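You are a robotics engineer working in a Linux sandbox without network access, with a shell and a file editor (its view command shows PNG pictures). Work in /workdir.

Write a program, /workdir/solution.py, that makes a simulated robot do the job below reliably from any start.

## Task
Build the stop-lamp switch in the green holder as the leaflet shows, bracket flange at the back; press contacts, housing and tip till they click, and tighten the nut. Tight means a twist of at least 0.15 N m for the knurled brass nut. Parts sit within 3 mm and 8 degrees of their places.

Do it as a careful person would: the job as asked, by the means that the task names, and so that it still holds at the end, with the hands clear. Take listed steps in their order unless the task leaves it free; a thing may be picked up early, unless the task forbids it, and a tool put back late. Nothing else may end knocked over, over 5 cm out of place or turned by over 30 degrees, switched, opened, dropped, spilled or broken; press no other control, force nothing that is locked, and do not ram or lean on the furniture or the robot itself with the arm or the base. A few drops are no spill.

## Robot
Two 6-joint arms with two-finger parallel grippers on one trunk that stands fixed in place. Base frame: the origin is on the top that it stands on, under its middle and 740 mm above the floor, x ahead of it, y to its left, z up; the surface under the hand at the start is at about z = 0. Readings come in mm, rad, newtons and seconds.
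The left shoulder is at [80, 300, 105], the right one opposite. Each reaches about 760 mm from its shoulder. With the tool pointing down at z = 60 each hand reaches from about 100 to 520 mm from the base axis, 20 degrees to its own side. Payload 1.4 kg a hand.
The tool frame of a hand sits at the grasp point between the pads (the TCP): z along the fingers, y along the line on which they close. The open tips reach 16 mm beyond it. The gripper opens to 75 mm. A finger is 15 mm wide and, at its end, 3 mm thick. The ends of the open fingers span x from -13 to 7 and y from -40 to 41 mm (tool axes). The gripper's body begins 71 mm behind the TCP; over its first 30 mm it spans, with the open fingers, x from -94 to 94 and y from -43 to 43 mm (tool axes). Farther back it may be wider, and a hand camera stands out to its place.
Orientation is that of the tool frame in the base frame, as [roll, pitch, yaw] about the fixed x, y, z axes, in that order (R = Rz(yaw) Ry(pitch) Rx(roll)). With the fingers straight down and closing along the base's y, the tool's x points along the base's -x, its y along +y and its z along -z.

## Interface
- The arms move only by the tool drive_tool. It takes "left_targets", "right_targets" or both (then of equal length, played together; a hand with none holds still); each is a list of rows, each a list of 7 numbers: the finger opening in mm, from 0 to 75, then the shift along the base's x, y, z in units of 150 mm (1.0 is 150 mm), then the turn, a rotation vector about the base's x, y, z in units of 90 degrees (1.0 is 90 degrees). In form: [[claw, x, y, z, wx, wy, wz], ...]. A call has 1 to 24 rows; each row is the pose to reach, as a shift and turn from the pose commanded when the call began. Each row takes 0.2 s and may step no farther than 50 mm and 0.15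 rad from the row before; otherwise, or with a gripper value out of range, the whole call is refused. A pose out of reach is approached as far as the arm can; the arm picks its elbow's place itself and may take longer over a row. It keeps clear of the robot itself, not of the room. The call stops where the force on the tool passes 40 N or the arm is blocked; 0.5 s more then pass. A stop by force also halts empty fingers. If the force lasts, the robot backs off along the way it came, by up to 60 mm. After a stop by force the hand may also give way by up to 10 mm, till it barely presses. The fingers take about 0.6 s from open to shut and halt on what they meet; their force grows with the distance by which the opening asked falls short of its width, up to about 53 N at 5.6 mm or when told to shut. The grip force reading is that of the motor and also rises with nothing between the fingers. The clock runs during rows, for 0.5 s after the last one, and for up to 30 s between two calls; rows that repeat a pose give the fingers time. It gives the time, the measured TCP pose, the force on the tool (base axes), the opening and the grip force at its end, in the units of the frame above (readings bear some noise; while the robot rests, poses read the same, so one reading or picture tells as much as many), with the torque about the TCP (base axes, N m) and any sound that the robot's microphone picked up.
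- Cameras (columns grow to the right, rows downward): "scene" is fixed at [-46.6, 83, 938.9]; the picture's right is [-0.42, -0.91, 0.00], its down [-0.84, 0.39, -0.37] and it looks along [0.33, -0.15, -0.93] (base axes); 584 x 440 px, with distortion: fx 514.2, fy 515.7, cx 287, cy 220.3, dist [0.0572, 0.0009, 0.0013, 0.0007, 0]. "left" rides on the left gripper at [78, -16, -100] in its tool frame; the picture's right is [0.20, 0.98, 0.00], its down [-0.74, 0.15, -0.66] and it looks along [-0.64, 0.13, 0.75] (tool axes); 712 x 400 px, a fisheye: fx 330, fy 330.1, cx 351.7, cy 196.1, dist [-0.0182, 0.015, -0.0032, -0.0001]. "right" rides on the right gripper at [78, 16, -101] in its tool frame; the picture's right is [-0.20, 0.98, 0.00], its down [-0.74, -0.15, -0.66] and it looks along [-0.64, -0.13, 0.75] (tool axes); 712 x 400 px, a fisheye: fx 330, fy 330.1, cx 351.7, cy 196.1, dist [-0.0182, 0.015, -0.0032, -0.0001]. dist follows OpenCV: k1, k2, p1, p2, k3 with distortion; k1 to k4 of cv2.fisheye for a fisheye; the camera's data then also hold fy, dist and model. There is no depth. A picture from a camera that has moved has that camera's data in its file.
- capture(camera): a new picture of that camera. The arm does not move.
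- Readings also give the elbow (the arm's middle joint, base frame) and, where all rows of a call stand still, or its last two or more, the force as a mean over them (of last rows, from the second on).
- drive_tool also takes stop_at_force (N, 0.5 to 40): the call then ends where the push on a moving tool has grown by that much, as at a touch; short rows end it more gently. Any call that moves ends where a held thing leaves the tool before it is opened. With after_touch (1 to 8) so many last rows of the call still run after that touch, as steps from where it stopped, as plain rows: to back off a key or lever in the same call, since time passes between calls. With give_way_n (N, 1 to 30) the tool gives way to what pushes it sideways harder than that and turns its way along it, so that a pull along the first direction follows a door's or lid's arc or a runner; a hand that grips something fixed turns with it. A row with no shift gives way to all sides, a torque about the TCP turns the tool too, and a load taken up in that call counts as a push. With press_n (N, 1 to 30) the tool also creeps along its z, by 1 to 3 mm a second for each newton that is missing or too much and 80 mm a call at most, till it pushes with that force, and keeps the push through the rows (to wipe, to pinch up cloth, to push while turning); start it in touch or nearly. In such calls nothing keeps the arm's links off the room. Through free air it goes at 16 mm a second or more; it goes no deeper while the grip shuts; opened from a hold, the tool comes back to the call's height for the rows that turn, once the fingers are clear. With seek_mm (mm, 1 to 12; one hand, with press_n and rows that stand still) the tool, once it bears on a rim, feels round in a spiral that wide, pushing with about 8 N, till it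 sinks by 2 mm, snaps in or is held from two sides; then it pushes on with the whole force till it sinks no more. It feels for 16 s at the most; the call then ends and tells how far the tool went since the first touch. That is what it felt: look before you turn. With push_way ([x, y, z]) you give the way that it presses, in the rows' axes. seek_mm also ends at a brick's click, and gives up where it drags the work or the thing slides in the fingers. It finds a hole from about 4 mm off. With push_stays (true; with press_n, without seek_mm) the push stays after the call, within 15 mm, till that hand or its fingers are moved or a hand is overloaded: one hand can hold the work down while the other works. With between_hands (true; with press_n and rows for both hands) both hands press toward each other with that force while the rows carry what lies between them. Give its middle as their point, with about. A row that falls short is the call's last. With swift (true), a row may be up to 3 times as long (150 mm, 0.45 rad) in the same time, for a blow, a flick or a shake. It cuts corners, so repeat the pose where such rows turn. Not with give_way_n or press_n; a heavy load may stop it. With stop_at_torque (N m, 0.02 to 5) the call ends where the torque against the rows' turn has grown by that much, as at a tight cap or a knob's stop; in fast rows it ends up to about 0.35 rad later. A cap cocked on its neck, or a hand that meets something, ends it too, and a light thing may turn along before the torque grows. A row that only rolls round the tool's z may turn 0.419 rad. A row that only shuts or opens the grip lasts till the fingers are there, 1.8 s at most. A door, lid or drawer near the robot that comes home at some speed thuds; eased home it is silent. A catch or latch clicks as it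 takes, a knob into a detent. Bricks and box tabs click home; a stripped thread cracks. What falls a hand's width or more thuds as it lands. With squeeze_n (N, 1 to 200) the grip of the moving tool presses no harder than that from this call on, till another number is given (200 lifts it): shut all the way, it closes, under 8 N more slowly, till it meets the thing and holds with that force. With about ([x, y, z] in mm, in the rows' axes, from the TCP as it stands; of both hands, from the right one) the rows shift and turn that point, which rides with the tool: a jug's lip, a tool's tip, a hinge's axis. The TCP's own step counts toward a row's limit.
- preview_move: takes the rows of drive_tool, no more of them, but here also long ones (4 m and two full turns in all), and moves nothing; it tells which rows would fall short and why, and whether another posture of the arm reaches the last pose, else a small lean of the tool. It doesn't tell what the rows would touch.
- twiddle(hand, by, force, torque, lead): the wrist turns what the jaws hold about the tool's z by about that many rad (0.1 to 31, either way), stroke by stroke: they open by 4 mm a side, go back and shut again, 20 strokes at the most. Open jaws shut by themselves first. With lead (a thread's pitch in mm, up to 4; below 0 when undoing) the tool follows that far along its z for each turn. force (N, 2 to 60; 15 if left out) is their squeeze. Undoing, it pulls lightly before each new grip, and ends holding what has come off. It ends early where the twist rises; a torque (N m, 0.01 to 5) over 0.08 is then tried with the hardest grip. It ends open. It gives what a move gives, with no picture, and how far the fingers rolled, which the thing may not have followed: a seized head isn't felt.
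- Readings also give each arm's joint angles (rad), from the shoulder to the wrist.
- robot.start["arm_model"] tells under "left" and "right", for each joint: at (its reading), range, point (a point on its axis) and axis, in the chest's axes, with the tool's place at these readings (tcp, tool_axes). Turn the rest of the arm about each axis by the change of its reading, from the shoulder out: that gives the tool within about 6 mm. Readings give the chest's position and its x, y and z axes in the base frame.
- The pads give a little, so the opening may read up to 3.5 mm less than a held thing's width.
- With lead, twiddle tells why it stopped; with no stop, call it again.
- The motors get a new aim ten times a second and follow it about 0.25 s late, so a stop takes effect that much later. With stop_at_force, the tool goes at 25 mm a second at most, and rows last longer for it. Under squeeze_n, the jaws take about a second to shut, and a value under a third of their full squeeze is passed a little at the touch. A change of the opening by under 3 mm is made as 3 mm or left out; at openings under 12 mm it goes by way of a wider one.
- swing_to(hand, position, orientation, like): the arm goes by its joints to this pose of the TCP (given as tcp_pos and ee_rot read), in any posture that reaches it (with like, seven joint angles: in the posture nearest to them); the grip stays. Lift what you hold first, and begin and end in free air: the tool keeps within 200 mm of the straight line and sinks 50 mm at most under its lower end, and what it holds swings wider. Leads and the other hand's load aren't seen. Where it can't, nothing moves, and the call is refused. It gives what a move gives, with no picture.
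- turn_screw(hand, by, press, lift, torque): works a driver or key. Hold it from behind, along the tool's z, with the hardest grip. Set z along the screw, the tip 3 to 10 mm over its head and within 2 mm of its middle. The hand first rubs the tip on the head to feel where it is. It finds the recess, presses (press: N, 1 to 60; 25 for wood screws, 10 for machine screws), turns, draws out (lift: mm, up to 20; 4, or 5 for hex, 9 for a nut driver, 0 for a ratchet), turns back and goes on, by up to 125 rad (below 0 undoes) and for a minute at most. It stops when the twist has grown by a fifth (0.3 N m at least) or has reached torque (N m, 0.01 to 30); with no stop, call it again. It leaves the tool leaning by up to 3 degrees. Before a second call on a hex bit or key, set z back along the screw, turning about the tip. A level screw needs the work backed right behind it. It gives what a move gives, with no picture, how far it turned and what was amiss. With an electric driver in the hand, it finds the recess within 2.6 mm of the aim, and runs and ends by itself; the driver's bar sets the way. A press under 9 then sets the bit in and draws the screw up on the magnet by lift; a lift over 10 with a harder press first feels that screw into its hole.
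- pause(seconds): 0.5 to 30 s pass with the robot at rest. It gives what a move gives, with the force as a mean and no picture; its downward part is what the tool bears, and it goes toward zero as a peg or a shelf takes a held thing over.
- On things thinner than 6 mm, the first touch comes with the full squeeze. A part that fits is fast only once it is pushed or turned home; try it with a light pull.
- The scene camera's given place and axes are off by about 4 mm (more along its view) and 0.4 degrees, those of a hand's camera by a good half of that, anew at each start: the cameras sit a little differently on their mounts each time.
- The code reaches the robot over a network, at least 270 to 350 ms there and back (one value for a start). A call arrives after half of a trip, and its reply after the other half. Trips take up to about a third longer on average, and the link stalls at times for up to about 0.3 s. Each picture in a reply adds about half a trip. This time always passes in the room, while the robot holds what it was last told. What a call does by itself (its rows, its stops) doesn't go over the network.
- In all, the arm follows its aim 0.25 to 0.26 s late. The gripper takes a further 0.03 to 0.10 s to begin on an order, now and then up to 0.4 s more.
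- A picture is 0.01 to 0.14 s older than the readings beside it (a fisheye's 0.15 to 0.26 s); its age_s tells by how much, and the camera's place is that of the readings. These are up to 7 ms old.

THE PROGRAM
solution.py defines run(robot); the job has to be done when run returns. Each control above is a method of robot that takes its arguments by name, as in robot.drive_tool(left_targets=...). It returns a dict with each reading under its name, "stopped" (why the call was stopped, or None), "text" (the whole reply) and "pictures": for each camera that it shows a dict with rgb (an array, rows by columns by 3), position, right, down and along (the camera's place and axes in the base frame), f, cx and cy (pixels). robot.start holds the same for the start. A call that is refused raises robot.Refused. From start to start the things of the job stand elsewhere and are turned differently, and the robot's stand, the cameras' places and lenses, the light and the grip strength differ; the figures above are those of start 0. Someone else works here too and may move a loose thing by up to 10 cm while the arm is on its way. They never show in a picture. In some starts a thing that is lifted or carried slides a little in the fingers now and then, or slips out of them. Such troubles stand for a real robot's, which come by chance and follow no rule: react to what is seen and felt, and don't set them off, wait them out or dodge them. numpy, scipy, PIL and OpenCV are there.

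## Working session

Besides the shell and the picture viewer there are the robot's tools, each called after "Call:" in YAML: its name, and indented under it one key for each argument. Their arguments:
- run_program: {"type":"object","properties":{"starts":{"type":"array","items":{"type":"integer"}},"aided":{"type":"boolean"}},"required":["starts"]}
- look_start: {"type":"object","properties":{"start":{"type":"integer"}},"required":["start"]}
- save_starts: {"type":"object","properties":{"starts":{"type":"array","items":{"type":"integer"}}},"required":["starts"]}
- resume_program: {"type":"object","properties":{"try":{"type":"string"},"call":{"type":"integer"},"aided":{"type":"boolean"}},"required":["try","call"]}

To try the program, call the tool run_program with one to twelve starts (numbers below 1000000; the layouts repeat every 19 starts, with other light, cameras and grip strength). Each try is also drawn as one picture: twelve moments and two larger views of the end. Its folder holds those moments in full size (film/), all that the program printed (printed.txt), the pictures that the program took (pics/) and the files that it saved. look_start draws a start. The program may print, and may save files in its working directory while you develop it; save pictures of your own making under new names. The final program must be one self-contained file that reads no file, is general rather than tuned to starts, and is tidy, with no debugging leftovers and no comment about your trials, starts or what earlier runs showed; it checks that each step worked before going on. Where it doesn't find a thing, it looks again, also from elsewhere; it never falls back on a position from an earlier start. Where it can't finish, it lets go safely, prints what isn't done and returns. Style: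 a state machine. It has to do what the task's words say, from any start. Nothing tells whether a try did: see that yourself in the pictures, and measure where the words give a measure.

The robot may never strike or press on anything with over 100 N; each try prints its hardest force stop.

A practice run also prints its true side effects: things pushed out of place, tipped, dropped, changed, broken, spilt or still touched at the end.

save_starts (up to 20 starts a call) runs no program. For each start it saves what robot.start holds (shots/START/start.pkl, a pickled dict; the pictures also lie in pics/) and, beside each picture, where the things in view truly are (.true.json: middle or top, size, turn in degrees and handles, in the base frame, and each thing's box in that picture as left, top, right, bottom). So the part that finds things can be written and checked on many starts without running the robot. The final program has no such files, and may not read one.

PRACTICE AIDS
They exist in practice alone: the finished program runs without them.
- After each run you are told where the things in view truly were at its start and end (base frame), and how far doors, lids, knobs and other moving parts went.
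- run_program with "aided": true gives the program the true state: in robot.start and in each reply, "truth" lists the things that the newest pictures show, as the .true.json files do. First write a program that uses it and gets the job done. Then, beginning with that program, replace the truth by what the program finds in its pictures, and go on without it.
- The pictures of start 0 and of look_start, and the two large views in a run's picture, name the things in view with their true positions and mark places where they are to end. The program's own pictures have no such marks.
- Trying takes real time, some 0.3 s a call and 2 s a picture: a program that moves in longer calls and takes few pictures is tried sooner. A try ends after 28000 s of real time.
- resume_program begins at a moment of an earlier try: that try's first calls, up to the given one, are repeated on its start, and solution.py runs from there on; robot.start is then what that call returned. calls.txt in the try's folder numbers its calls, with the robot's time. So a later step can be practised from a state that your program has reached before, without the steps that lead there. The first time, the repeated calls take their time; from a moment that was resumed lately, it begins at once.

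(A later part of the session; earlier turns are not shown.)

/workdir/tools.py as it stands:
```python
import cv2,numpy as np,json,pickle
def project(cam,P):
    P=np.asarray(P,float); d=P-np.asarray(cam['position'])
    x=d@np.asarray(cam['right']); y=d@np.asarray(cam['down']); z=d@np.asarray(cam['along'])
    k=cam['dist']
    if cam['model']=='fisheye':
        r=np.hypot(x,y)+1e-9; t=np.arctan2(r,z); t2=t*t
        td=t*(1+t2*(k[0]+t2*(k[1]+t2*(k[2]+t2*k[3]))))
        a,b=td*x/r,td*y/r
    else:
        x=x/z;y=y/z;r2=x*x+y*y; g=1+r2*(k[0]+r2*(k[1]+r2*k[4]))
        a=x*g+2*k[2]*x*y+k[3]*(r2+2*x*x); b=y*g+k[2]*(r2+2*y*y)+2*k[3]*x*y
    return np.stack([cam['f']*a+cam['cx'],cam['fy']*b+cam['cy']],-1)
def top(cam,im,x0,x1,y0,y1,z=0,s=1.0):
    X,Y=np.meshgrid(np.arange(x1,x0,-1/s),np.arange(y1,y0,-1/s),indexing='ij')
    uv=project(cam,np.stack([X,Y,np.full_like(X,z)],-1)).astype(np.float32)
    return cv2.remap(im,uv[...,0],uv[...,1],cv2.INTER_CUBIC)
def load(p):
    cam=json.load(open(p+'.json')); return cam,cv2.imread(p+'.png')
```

View /workdir/v/tops.png

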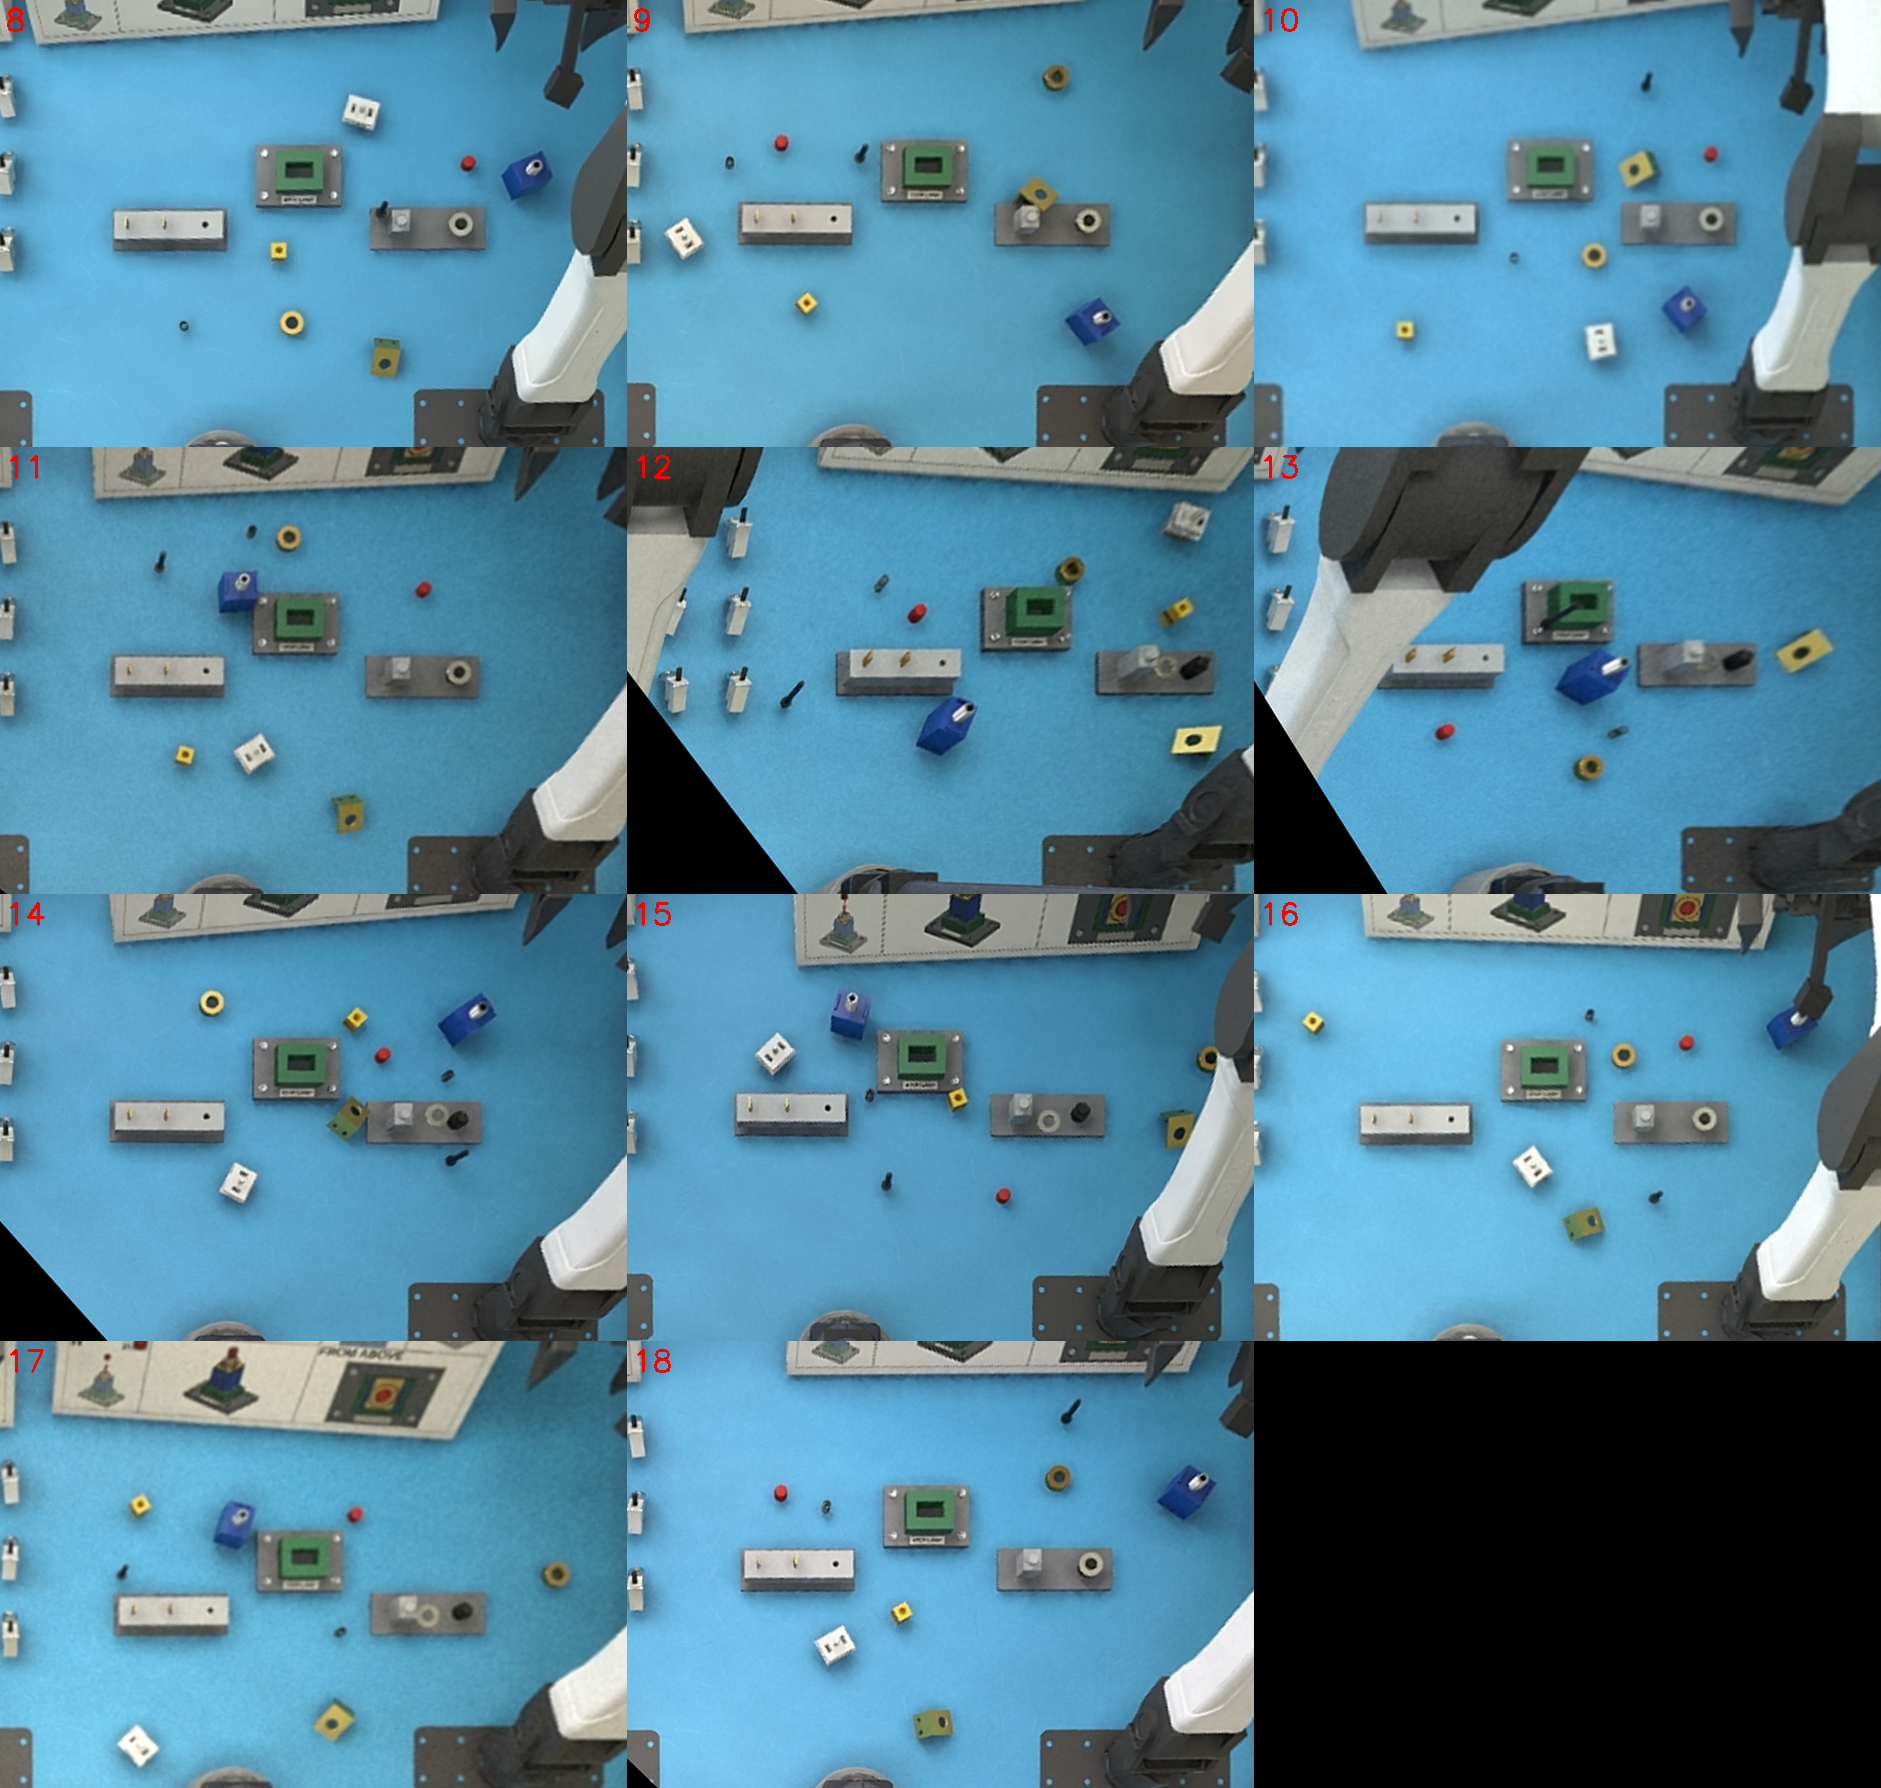

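Call:
look_start:
  start: 9

```text
t: 0.0
left_tcp_pos: [399.5, 297.2, 130.5]
left_ee_rot: [-3.134, 0.009, -3.133]
left_contact_force: [-0.1, -0.2, 0.8]
left_wrist_torque: [-0.03, 0.0, 0.0]
left_opening: 75.0
left_gripper_force: 0.1
left_joint angles: [0.003, 0.433, 0.0, 1.274, 1.428, 1.564, 0.014]
left_elbow: [190.9, 298.9, 344.9]
right_tcp_pos: [399.1, -296.5, 130.9]
right_ee_rot: [3.135, 0.007, 3.135]
right_contact_force: [0.0, 0.2, -0.4]
right_wrist_torque: [0.04, -0.01, -0.01]
right_opening: 75.0
right_gripper_force: 0.0
right_joint angles: [0.005, 0.431, 0.0, 1.272, 1.429, 1.564, 0.012]
right_elbow: [190.0, -299.1, 345.0]
chest position: [-0.2, 0.0, 105.0]
chest axes: [[1.0, 0.0, 0.0], [0.0, 1.0, 0.0], [0.0, 0.0, 1.0]]
pictures: runs/002_start9/pics/000_scene.png, runs/002_start9/pics/000_right.png, runs/002_start9/pics/000_left.png
```

View /workdir/runs/002_start9/pics/000_scene.png

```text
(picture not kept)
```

```bash
cd /workdir; ls -R runs | head -30
```

```text
runs:
002_start9

runs/002_start9:
pics

runs/002_start9/pics:
000_left.json
000_left.png
000_right.json
000_right.png
000_scene.json
000_scene.png
```

```bash
cd /workdir
mkdir -p exp; cat > exp/lib0.py <<'E'
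import numpy as np, pickle, time
from scipy.spatial.transform import Rotation as Rot
def down(yaw=0,pitch=0,roll=0):
    R0=np.diag([-1.,1,-1])
    return Rot.from_euler('z',yaw,degrees=True).as_matrix()@Rot.from_euler('y',pitch,degrees=True).as_matrix()@Rot.from_euler('x',roll,degrees=True).as_matrix()@R0
class Arm:
    def __init__(s,robot,side):
        s.r=robot;s.side=side;s.last=robot.start
        s.p,s.R=s.meas();s.g=75
    def meas(s):
        return np.array(s.last[s.side+'_tcp_pos'],float),Rot.from_euler('xyz',s.last[s.side+'_ee_rot']).as_matrix()
    def go(s,p=None,R=None,g=None,step=30,hold=1,**k):
        p=s.p if p is None else np.array(p,float);R=s.R if R is None else R
        if g is not None:s.g=g
        while True:
            d=p-s.p;w=Rot.from_matrix(R@s.R.T).as_rotvec()
            n=int(max(1,np.ceil(np.linalg.norm(d)/step),np.ceil(np.linalg.norm(w)/0.14)))
            m=min(n,24-hold)
            rows=[[s.g,*(d*i/n/150),*(w*i/n/(np.pi/2))] for i in range(1,m+1)]
            rows+=[rows[-1]]*hold
            s.last=s.r.drive_tool(**{s.side+'_targets':[[float(v) for v in r] for r in rows]},**k)
            s.p=s.p+d*m/n;s.R=Rot.from_rotvec(w*m/n).as_matrix()@s.R
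            if m==n or s.last['stopped']:break
        return s.last
    def show(s,tag=''):
        p,R=s.meas()
        print(tag,'cmd',s.p.round(1),'err',(p-s.p).round(1),np.degrees(Rot.from_matrix(R@s.R.T).as_rotvec()).round(1),'F',s.last[s.side+'_contact_force'],'open',s.last[s.side+'_opening'],s.last['stopped'],list(s.last.get('pictures',{})),'t',s.last['t'])
E
cat exp/lib0.py > solution.py; cat >> solution.py <<'E'
def run(robot):
    print([a for a in dir(robot) if not a.startswith('_')])
    A=Arm(robot,'right')
    t0=time.time()
    r=A.go([330,-200,150],down(0)); print(r['text']); print({k:v for k,v in r.items() if k not in('text','pictures')}); A.show()
    print(time.time()-t0)
    r=robot.capture(camera='right'); print(r['text']); print(r.keys())
    print(time.time()-t0)
    for p,R in [([314,-76,120],down(0)),([314,-76,70],down(0)),([314,-76,45],down(0)),([314,-76,45],down(45)),([314,-76,45],down(90)),([350,-76,45],down(0,25)),
       ([326,42,70],down(45)),([326,42,45],down(45)),([326,42,45],down(90)),([263,78,70],down(45)),([263,78,50],down(90)),([263,78,50],down(0)),([305,-19,70],down(30)),
       ([216,-108,70],down(30)),([216,-108,40],down(18)),([216,-108,40],down(108)),([265,-223,70],down(0)),([265,-223,50],down(90)),([349,-142,70],down(0)),([349,-142,35],down(50)),([300,-320,100],down(0)),([300,-320,75],down(0)),([300,-320,75],down(90))]:
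        A.go(p,R); A.show()
        robot.capture(camera='right')
    print(time.time()-t0)
E
```

```text
(no output)
```

Call:
run_program:
  starts: [0]
  aided: true

```text
start 0: the program ran to its end; ended at 71 s after 48 calls; force stops 0; side effects: none; picture: runs/003_start0/film.png
truly, at the start (base frame, mm): white terminal base middle [326.0, 42.0, 14.0], turned -48.0 degrees; steel spring middle [312.0, -24.0, 7.0], turned 172.0 degrees; yellow slider middle [349.0, -142.0, 8.0], turned -131.0 degrees; black plunger middle [297.0, -14.0, 20.0], turned -107.0 degrees; pedal bracket middle [216.0, -108.0, 2.0], turned 18.0 degrees; steel washer middle [265.0, -223.0, 6.0], turned -98.0 degrees; blue switch housing middle [300.0, -320.0, 26.0], turned 179.0 degrees; knurled brass nut middle [157.0, -307.0, 5.0], turned -72.0 degrees; red rubber tip middle [428.0, -273.0, 6.0], turned 157.0 degrees; fifth switch plunger middle [405.0, 286.0, 31.0], slid to 0.0 (shut 0.0, open 8.0); white door switch middle [402.0, 287.0, 8.0], turned -20.0 degrees; sixth switch plunger middle [406.0, 225.0, 31.0], slid to 0.0 (shut 0.0, open 8.0); third switch plunger middle [325.0, 286.0, 31.0], slid to 0.0 (shut 0.0, open 8.0); white door switch middle [402.0, 224.0, 8.0], turned 7.0 degrees; white door switch middle [322.0, 287.0, 8.0], turned -20.0 degrees; fourth switch plunger middle [326.0, 224.0, 31.0], slid to 0.0 (shut 0.0, open 8.0)
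truly, at the end (base frame, mm): white terminal base middle [326.0, 42.0, 14.0], turned -48.0 degrees; steel spring middle [312.0, -24.0, 7.0], turned 172.0 degrees; yellow slider middle [349.0, -142.0, 8.0], turned -131.0 degrees; black plunger middle [298.0, 11.0, 5.0], turned 15.0 degrees; pedal bracket middle [216.0, -108.0, 2.0], turned 18.0 degrees; steel washer middle [265.0, -223.0, 6.0], turned -98.0 degrees; blue switch housing middle [300.0, -320.0, 26.0], turned 179.0 degrees; knurled brass nut middle [157.0, -307.0, 5.0], turned -72.0 degrees; red rubber tip middle [428.0, -273.0, 6.0], turned 157.0 degrees; fifth switch plunger middle [405.0, 286.0, 31.0], slid to 0.0 (shut 0.0, open 8.0); white door switch middle [402.0, 287.0, 8.0], turned -20.0 degrees; sixth switch plunger middle [406.0, 225.0, 31.0], slid to 0.0 (shut 0.0, open 8.0); third switch plunger middle [325.0, 286.0, 31.0], slid to 0.0 (shut 0.0, open 8.0); white door switch middle [402.0, 224.0, 8.0], turned 7.0 degrees; white door switch middle [322.0, 287.0, 8.0], turned -20.0 degrees; fourth switch plunger middle [326.0, 224.0, 31.0], slid to 0.0 (shut 0.0, open 8.0)
truly, parts that move: fifth switch plunger slides from 0 (shut) to 8 (open) mm: 0 at the start, 0 to 0 on the way, 0 at the end; sixth switch plunger slides from 0 (shut) to 8 (open) mm: 0 at the start, 0 to 0 on the way, 0 at the end; third switch plunger slides from 0 (shut) to 8 (open) mm: 0 at the start, 0 to 0 on the way, 0 at the end; fourth switch plunger slides from 0 (shut) to 8 (open) mm: 0 at the start, 0 to 0 on the way, 0 at the end
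541137695312
 cmd [314. -76. 120.] err [-0.6 -0.3  3.2] [0.2 0.3 0.4] F [-2.8, -2.7, -1.4] open 75.1 None [] t 4.6
 cmd [314. -76.  70.] err [-1.4 -0.9  2.6] [0.1 0.4 0.1] F [-0.1, 1.1, 1.2] open 75.1 None [] t 6.6
 cmd [314. -76.  45.] err [-1.1 -0.7  1.8] [0.1 0.4 0.1] F [-0.6, 1.1, 0.2] open 75.1 None [] t 8.4
 cmd [314. -76.  45.] err [-0.1  1.5  0.8] [ 0.5 -0.1 -0.8] F [-0.1, -0.4, 0.6] open 75.1 None [] t 11.2
 cmd [314. -76.  45.] err [-2.2 -0.5 -1.2] [-0.3  0.6 -0.8] F [2.6, 1.7, -0.1] open 75.1 None [] t 14.0
 cmd [350. -76.  45.] err [-9.8 -1.4 -1.2] [ 6.3 -7.3 29.1] F [-4.3, -3.3, 0.4] open 75.1 None [] t 17.1
 cmd [326.  42.  70.] err [-15.1  -2.   -2.3] [-0.  -7.9 27.5] F [2.5, 4.7, -0.2] open 75.1 None [] t 20.2
 cmd [326.  42.  45.] err [-15.1  -3.2  -1.4] [ 0.  -8.  27.8] F [1.8, 2.9, 1.4] open 75.1 None [] t 22.1
 cmd [326.  42.  45.] err [-12.2  -3.1  -2.3] [ 5.7 -5.8 27.4] F [2.4, 3.8, -0.3] open 75.1 None [] t 24.9
 cmd [263.  78.  70.] err [-11.4   1.9  -0.5] [ 0.9 -8.8 28.8] F [-0.2, -0.1, 0.6] open 75.1 None [] t 27.7
 cmd [263.  78.  50.] err [-12.1  -3.5  -1.8] [ 5.5 -6.  27.2] F [1.9, 4.6, -0.8] open 75.1 None [] t 30.6
 cmd [263.  78.  50.] err [-13.3   2.2  -0.2] [-5.6 -6.6 29. ] F [-3.2, -4.9, -1.0] open 75.1 None [] t 34.6
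 cmd [305. -19.  70.] err [-12.3  -2.   -1.8] [-2.8 -8.5 27.3] F [1.9, 3.1, 1.0] open 75.1 None [] t 37.0
 cmd [ 216. -108.   70.] err [-12.9  -1.3  -0.8] [-2.6 -8.5 28.5] F [1.6, 2.1, 0.5] open 75.1 None [] t 39.6
 cmd [ 216. -108.   40.] err [-14.5  -1.3   0.5] [-3.9 -7.5 28.8] F [-0.3, -0.2, 0.6] open 75.1 None [] t 41.6
 cmd [ 216. -108.   40.] err [-10.7  -0.1  -0.1] [ 8.  -4.3 27.3] F [0.4, 2.4, 0.4] open 75.1 None [] t 45.6
 cmd [ 265. -223.   70.] err [-12.    0.1  -1.6] [-5.2 -6.7 28.8] F [-1.8, -0.7, -0.5] open 75.1 None [] t 50.1
 cmd [ 265. -223.   50.] err [-10.3  -1.1  -0.3] [ 6.3 -6.5 27.2] F [1.9, 2.3, 0.0] open 75.1 None [] t 54.1
 cmd [ 349. -142.   70.] err [-11.2   1.1  -0.3] [-5.7 -6.8 29. ] F [-2.7, -2.7, -0.5] open 75.1 None [] t 58.1
 cmd [ 349. -142.   35.] err [-14.3  -3.3  -1.6] [ 0.5 -8.2 27.4] F [2.7, 2.6, 0.9] open 75.1 None [] t 61.1
 cmd [ 300. -320.  100.] err [-10.9  -0.1  -1.3] [-5.7 -6.8 28.9] F [-0.2, -1.1, -1.6] open 75.1 None [] t 64.3
 cmd [ 300. -320.   75.] err [-14.7   0.1   1.1] [-5.6 -6.3 28.9] F [0.0, -0.5, 1.5] open 75.1 None [] t 66.0
 cmd [ 300. -320.   75.] err [-11.2   0.3  -0.8] [ 5.8 -6.5 26.8] F [-0.7, -0.9, -0.9] open 75.1 None [] t 70.0
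88.743643283844
```

```bash
cd /workdir/runs/003_start0; ls . pics | head -30; head -c 3500 printed.txt; head -20 calls.txt; cat pics/00[3]*.json | head -c 1200
```

```text
.:
calls.txt
film
film.png
pics
printed.txt
solution.py

pics:
000_left.json
000_left.png
000_right.json
000_right.png
000_scene.json
000_scene.png
002_right.json
002_right.png
004_right.json
004_right.png
007_right.json
007_right.png
009_right.json
009_right.png
011_right.json
011_right.png
014_right.json
014_right.png
016_right.json
016_right.png
019_right.json
['Refused', 'start']
t: 1.9
left_tcp_pos: [398.9, 296.5, 130.3]
left_ee_rot: [-3.133, 0.005, -3.133]
left_contact_force: [-0.2, -0.7, 0.3]
left_wrist_torque: [-0.02, 0.03, -0.02]
left_opening: 75.1
left_gripper_force: 0.0
left_joint angles: [0.003, 0.433, 0.0, 1.276, 1.428, 1.562, 0.012]
left_elbow: [191.1, 299.1, 345.0]
right_tcp_pos: [332.8, -199.6, 149.5]
right_ee_rot: [3.135, 0.0, -3.134]
right_contact_force: [3.6, 1.3, 0.9]
right_wrist_torque: [0.05, 0.02, 0.02]
right_opening: 75.1
right_gripper_force: 0.0
right_joint angles: [0.304, 0.234, 0.0, 1.466, 1.44, 1.564, 0.298]
right_elbow: [137.1, -276.0, 362.1]
right joints allow a turn about the tool's z of: [1.745, -2.443]
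chest position: [-0.1, -0.1, 104.9]
chest axes: [[1.0, 0.0, 0.0], [0.0, 1.0, 0.0], [0.0, 0.0, 1.0]]
{'stopped': None, 't': 1.9, 'left_tcp_pos': [398.9, 296.5, 130.3], 'left_ee_rot': [-3.133, 0.005, -3.133], 'left_contact_force': [-0.2, -0.7, 0.3], 'left_wrist_torque': [-0.02, 0.03, -0.02], 'left_opening': 75.1, 'left_gripper_force': 0.0, 'left_joint angles': [0.003, 0.433, 0.0, 1.276, 1.428, 1.562, 0.012], 'left_elbow': [191.1, 299.1, 345.0], 'right_tcp_pos': [332.8, -199.6, 149.5], 'right_ee_rot': [3.135, 0.0, -3.134], 'right_contact_force': [3.6, 1.3, 0.9], 'right_wrist_torque': [0.05, 0.02, 0.02], 'right_opening': 75.1, 'right_gripper_force': 0.0, 'right_joint angles': [0.304, 0.234, 0.0, 1.466, 1.44, 1.564, 0.298], 'right_elbow': [137.1, -276.0, 362.1], "right joints allow a turn about the tool's z of": [1.745, -2.443], 'chest position': [-0.1, -0.1, 104.9], 'chest axes': [[1.0, 0.0, 0.0], [0.0, 1.0, 0.0], [0.0, 0.0, 1.0]], 'truth': [{'name': 'white terminal base', 'centre': [326.0, 42.0, 14.0], 'size': [34.0, 28.0, 28.0], 'yaw': -48.0, 'tilt': 0, 'foot_top_z': [0.0, 28.0]}, {'name': 'steel spring', 'centre': [312.0, -24.0, 7.0], 'size': [8.0, 8.0, 14.0], 'yaw': 172.0, 'tilt': 0, 'foot_top_z': [0.0, 14.0]}, {'name': 'yellow slider', 'centre': [349.0, -142.0, 8.0], 'size': [15.0, 15.0, 16.0], 'yaw': -131.0, 'tilt': 0, 'foot_top_z': [0.0, 16.0]}, {'name': 'black plunger', 'centre': [297.0, -14.0, 20.0], 'size': [11.0, 11.0, 41.0], 'yaw': -107.0, 'tilt': 0, 'foot_top_z': [0.0, 41.0]}, {'name': 'pedal bracket', 'centre': [216.0, -108.0, 2.0], 'size': [26.0, 32.0, 22.0], 'yaw': 18.0, 'tilt': 34, 'foot_top_z': [-17.0, 20.0]}, {'name': 'steel washer', 'centre': [265.0, -223.0, 6.0], 'size': [23.0, 24.0, 2.0], 'yaw': -98.0, 'tilt': 0, 'foot_top_z': [5.0, 7.0]}, {'name': 'blue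 switch housing', 'centre': [300.0, -320.0, 26.0], 'size': [34.0, 28.0, 51.0], 'yaw': 179.0, 'tilt': 0, 'foot_top_z': [0.0, 51.0]}, {'name': 'knurled brass nut', 'centre': [157.0, -307.0, 5.0], 'size': [23.0, 24.0, 9.0], 'yaw': -72.0, 'tilt': 0, 'foot_top_z': [0.0, 9.0]}, {'name': 'red rubber tip', 'centre': [428.0, -273.0, 6.0], 'size': [14.0, 14.0, 12.0], 'yaw': 157.0, 'tilt': 0, 'foot_top_z': [0.0, 12.0]}, {'name': 'fifth switch plunger', 'centre': [405.0, 286.0, 31.0], 'handles': [[409.0, 285.0, 35.0]], 'moves': 'slides', 'axis': [-0.64, 0.23, -0.73], 'now': 0.0, 'shut_open': [0.0, 8.0]}, {'name': 'white door switch', 'centre': [402.0, 287.0, 8.0], 'size': [45.0, 18.0, 28.0], 'yaw': -20.0, 'tilt': 43, 'foot_top_z': [-18.0, 33.0]}, {'name': 'sixth switch plunger', 'centre': [406.0, 225.0, 31.0], 'handles': [[409.0, 225.0, 35.0]], 'moves': 'slides', 'axis': [-0.68, -0.08, -0.73], 'now': 0.0, 'shut_open': [0.0, 8.0]}, {'name': 'third switch plunger', 'centre': [325.0, 286.0, 31.0], 'handles': [[321 1.9 s drive_tool
2 2.4 s capture
3 4.6 s drive_tool
4 5.0 s capture
5 6.6 s drive_tool
6 6.9 s capture
7 8.4 s drive_tool
8 8.8 s capture
9 11.2 s drive_tool
10 11.5 s capture
11 14.0 s drive_tool
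12 14.4 s capture
13 17.1 s drive_tool
14 17.5 s capture
15 20.2 s drive_tool
16 20.6 s capture
17 22.1 s drive_tool
18 22.5 s capture
19 24.9 s drive_tool
20 25.3 s capturecat: 'pics/00[3]*.json': No such file or directory
```

```bash
cd /workdir; cat > sheet.py <<'E'
import sys,cv2,numpy as np,glob,os
# sheet.py out cols scale x0,y0,x1,y1 files...
out,cols,sc,box=sys.argv[1],int(sys.argv[2]),float(sys.argv[3]),sys.argv[4]
ims=[]
for f in sys.argv[5:]:
    im=cv2.imread(f)
    if box!='-':
        x0,y0,x1,y1=map(int,box.split(','));im=im[y0:y1,x0:x1]
    im=cv2.resize(im,None,fx=sc,fy=sc,interpolation=cv2.INTER_CUBIC)
    cv2.putText(im,os.path.basename(f)[:-4],(3,16),0,0.55,(0,0,255),2);ims.append(im)
h=max(i.shape[0] for i in ims);w=max(i.shape[1] for i in ims)
ims=[cv2.copyMakeBorder(i,0,h-i.shape[0],0,w-i.shape[1],0) for i in ims]
while len(ims)%cols: ims.append(ims[0]*0)
cv2.imwrite('v/'+out+'.png',np.vstack([np.hstack(ims[k:k+cols]) for k in range(0,len(ims),cols)]))
E
P=runs/003_start0/pics; ls $P/*right.png | xargs -n1 basename | tr '\n' ' '; python3 sheet.py a 2 1.2 - $P/004_right.png $P/00[6-9]_right.png $P/01[0-4]_right.png
```

```text
000_right.png 002_right.png 004_right.png 007_right.png 009_right.png 011_right.png 014_right.png 016_right.png 019_right.png 021_right.png 023_right.png 026_right.png 029_right.png 031_right.png 034_right.png 036_right.png 038_right.png 041_right.png 043_right.png 046_right.png 048_right.png 051_right.png 053_right.png 055_right.png 058_right.png 
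```

View /workdir/v/a.png

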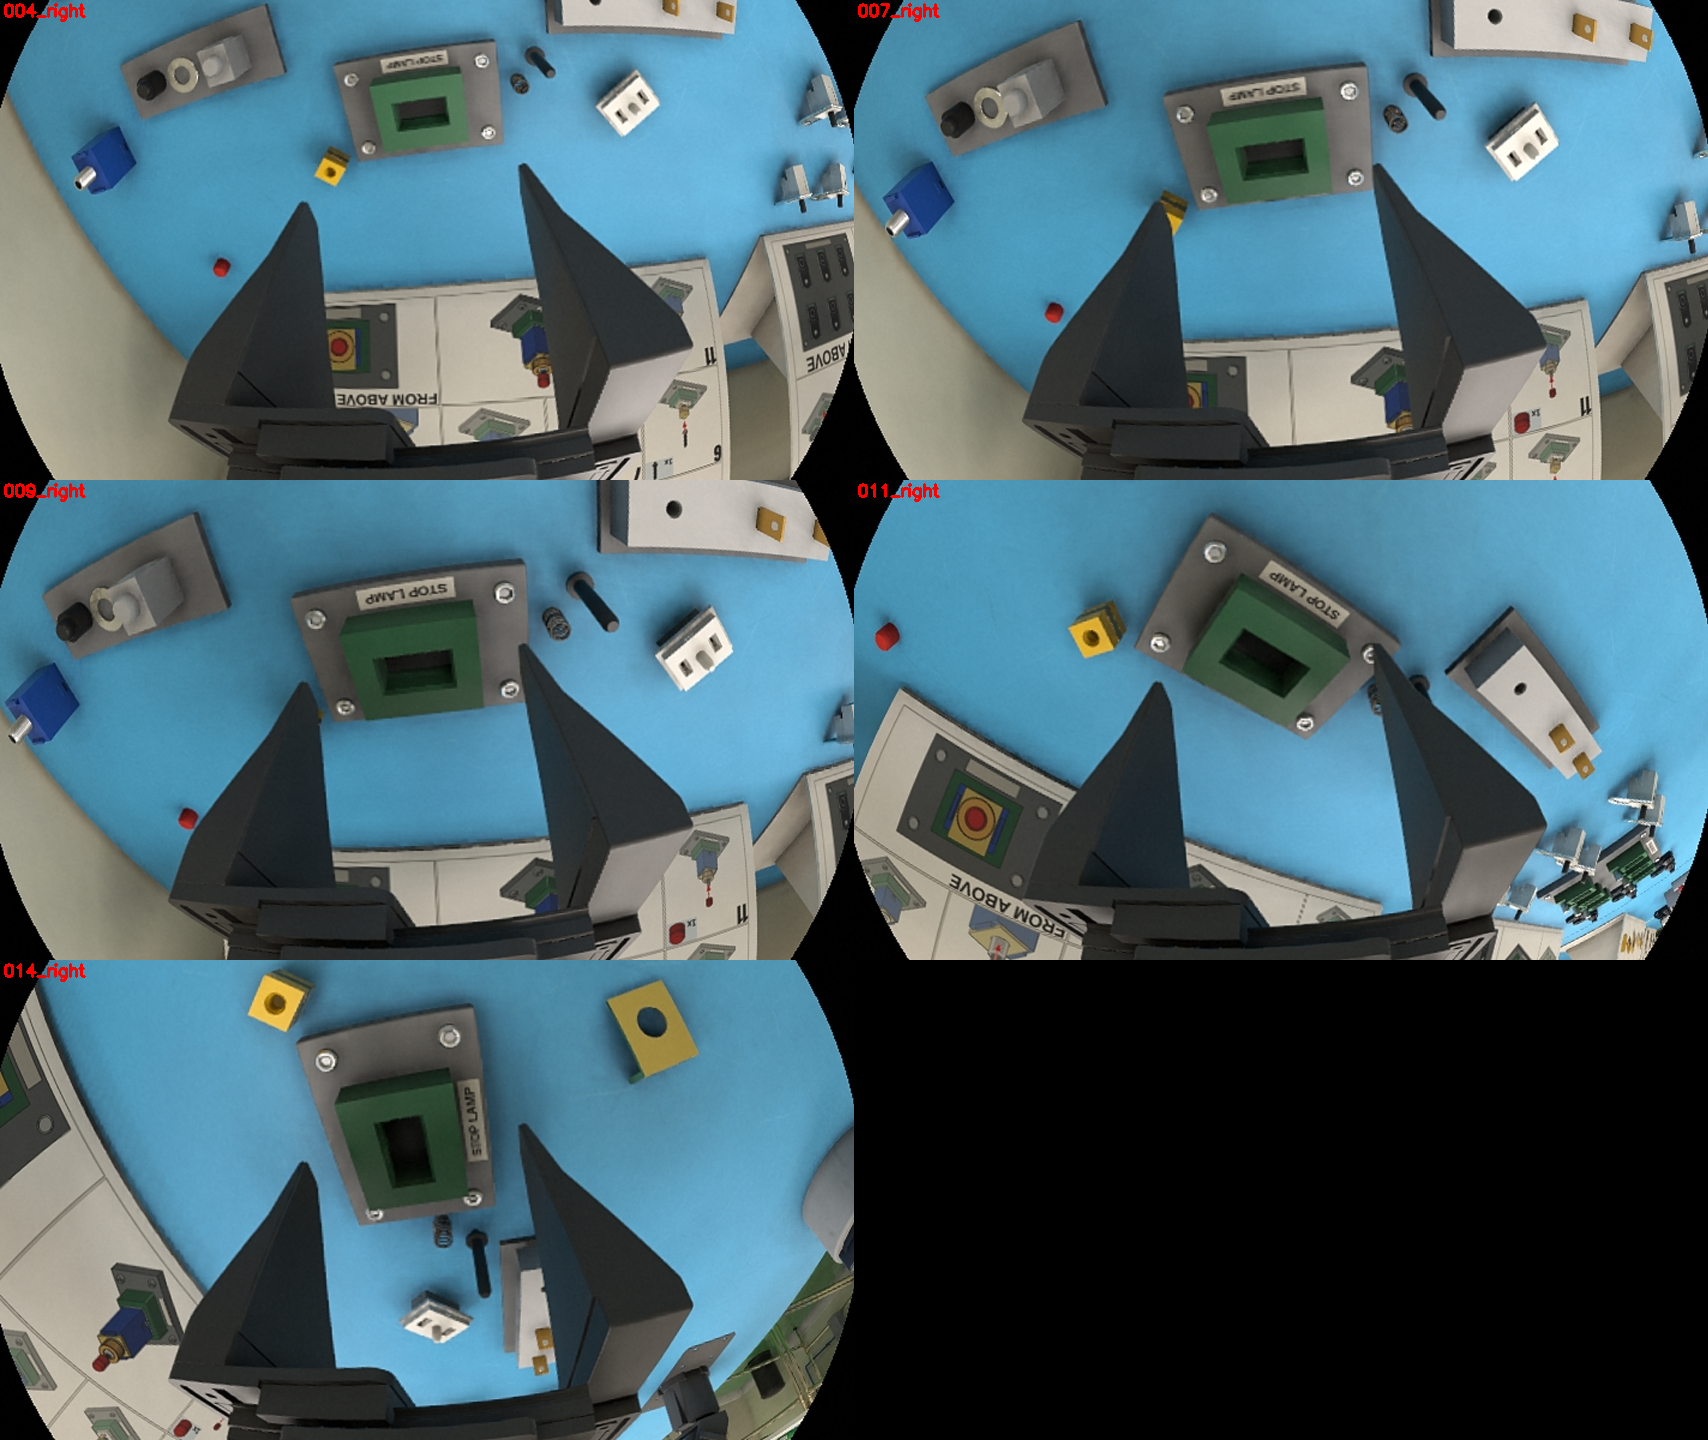

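```bash
cd /workdir; cat >> tools.py <<'E'
def vview(cam,im,P,half=25,n=300):
    C=np.asarray(cam['position']);P=np.asarray(P,float);a=P-C;D=np.linalg.norm(a);a/=D
    r=np.cross(a,[0,0,1]);r/=np.linalg.norm(r);d=np.cross(a,r)
    u=np.linspace(-half,half,n);U,V=np.meshgrid(u,u)
    uv=project(cam,P+U[...,None]*r+V[...,None]*d).astype(np.float32)
    return cv2.remap(im,uv[...,0],uv[...,1],cv2.INTER_LANCZOS4)
def grid(ims,cols):
    ims=list(ims)
    while len(ims)%cols: ims.append(ims[0]*0)
    return np.vstack([np.hstack(ims[k:k+cols]) for k in range(0,len(ims),cols)])
E
python3 -c "
from tools import *
import glob
fs=sorted(glob.glob('runs/003_start0/pics/*_right.png'))
out=[]
for P,h in [([326,42,14],34),([312,-24,7],22),([349,-142,8],25),([297,-14,20],34),([216,-108,8],32),([263,-215,12],50),([300,-320,26],42),([263,78,25],40)]:
    c=[]
    for f in fs:
        cam,im=load(f[:-4]);uv=project(cam,P)
        if 50<uv[0]<660 and 25<uv[1]<(190 if 150<uv[0]<570 else 330): c.append((np.linalg.norm(np.array(cam['position'])-P),f))
    c.sort()
    for k in range(5):
        if k<len(c):
            cam,im=load(c[k][1][:-4]);v=vview(cam,im,P,h,330);cv2.putText(v,c[k][1][-13:-10],(3,16),0,.5,(0,0,255),1)
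        else: v=np.zeros((330,330,3),np.uint8)
        out.append(v)
cv2.imwrite('v/a.png',grid(out[:20],5));cv2.imwrite('v/b.png',grid(out[20:],5))
"
```

```text
(no output)
```

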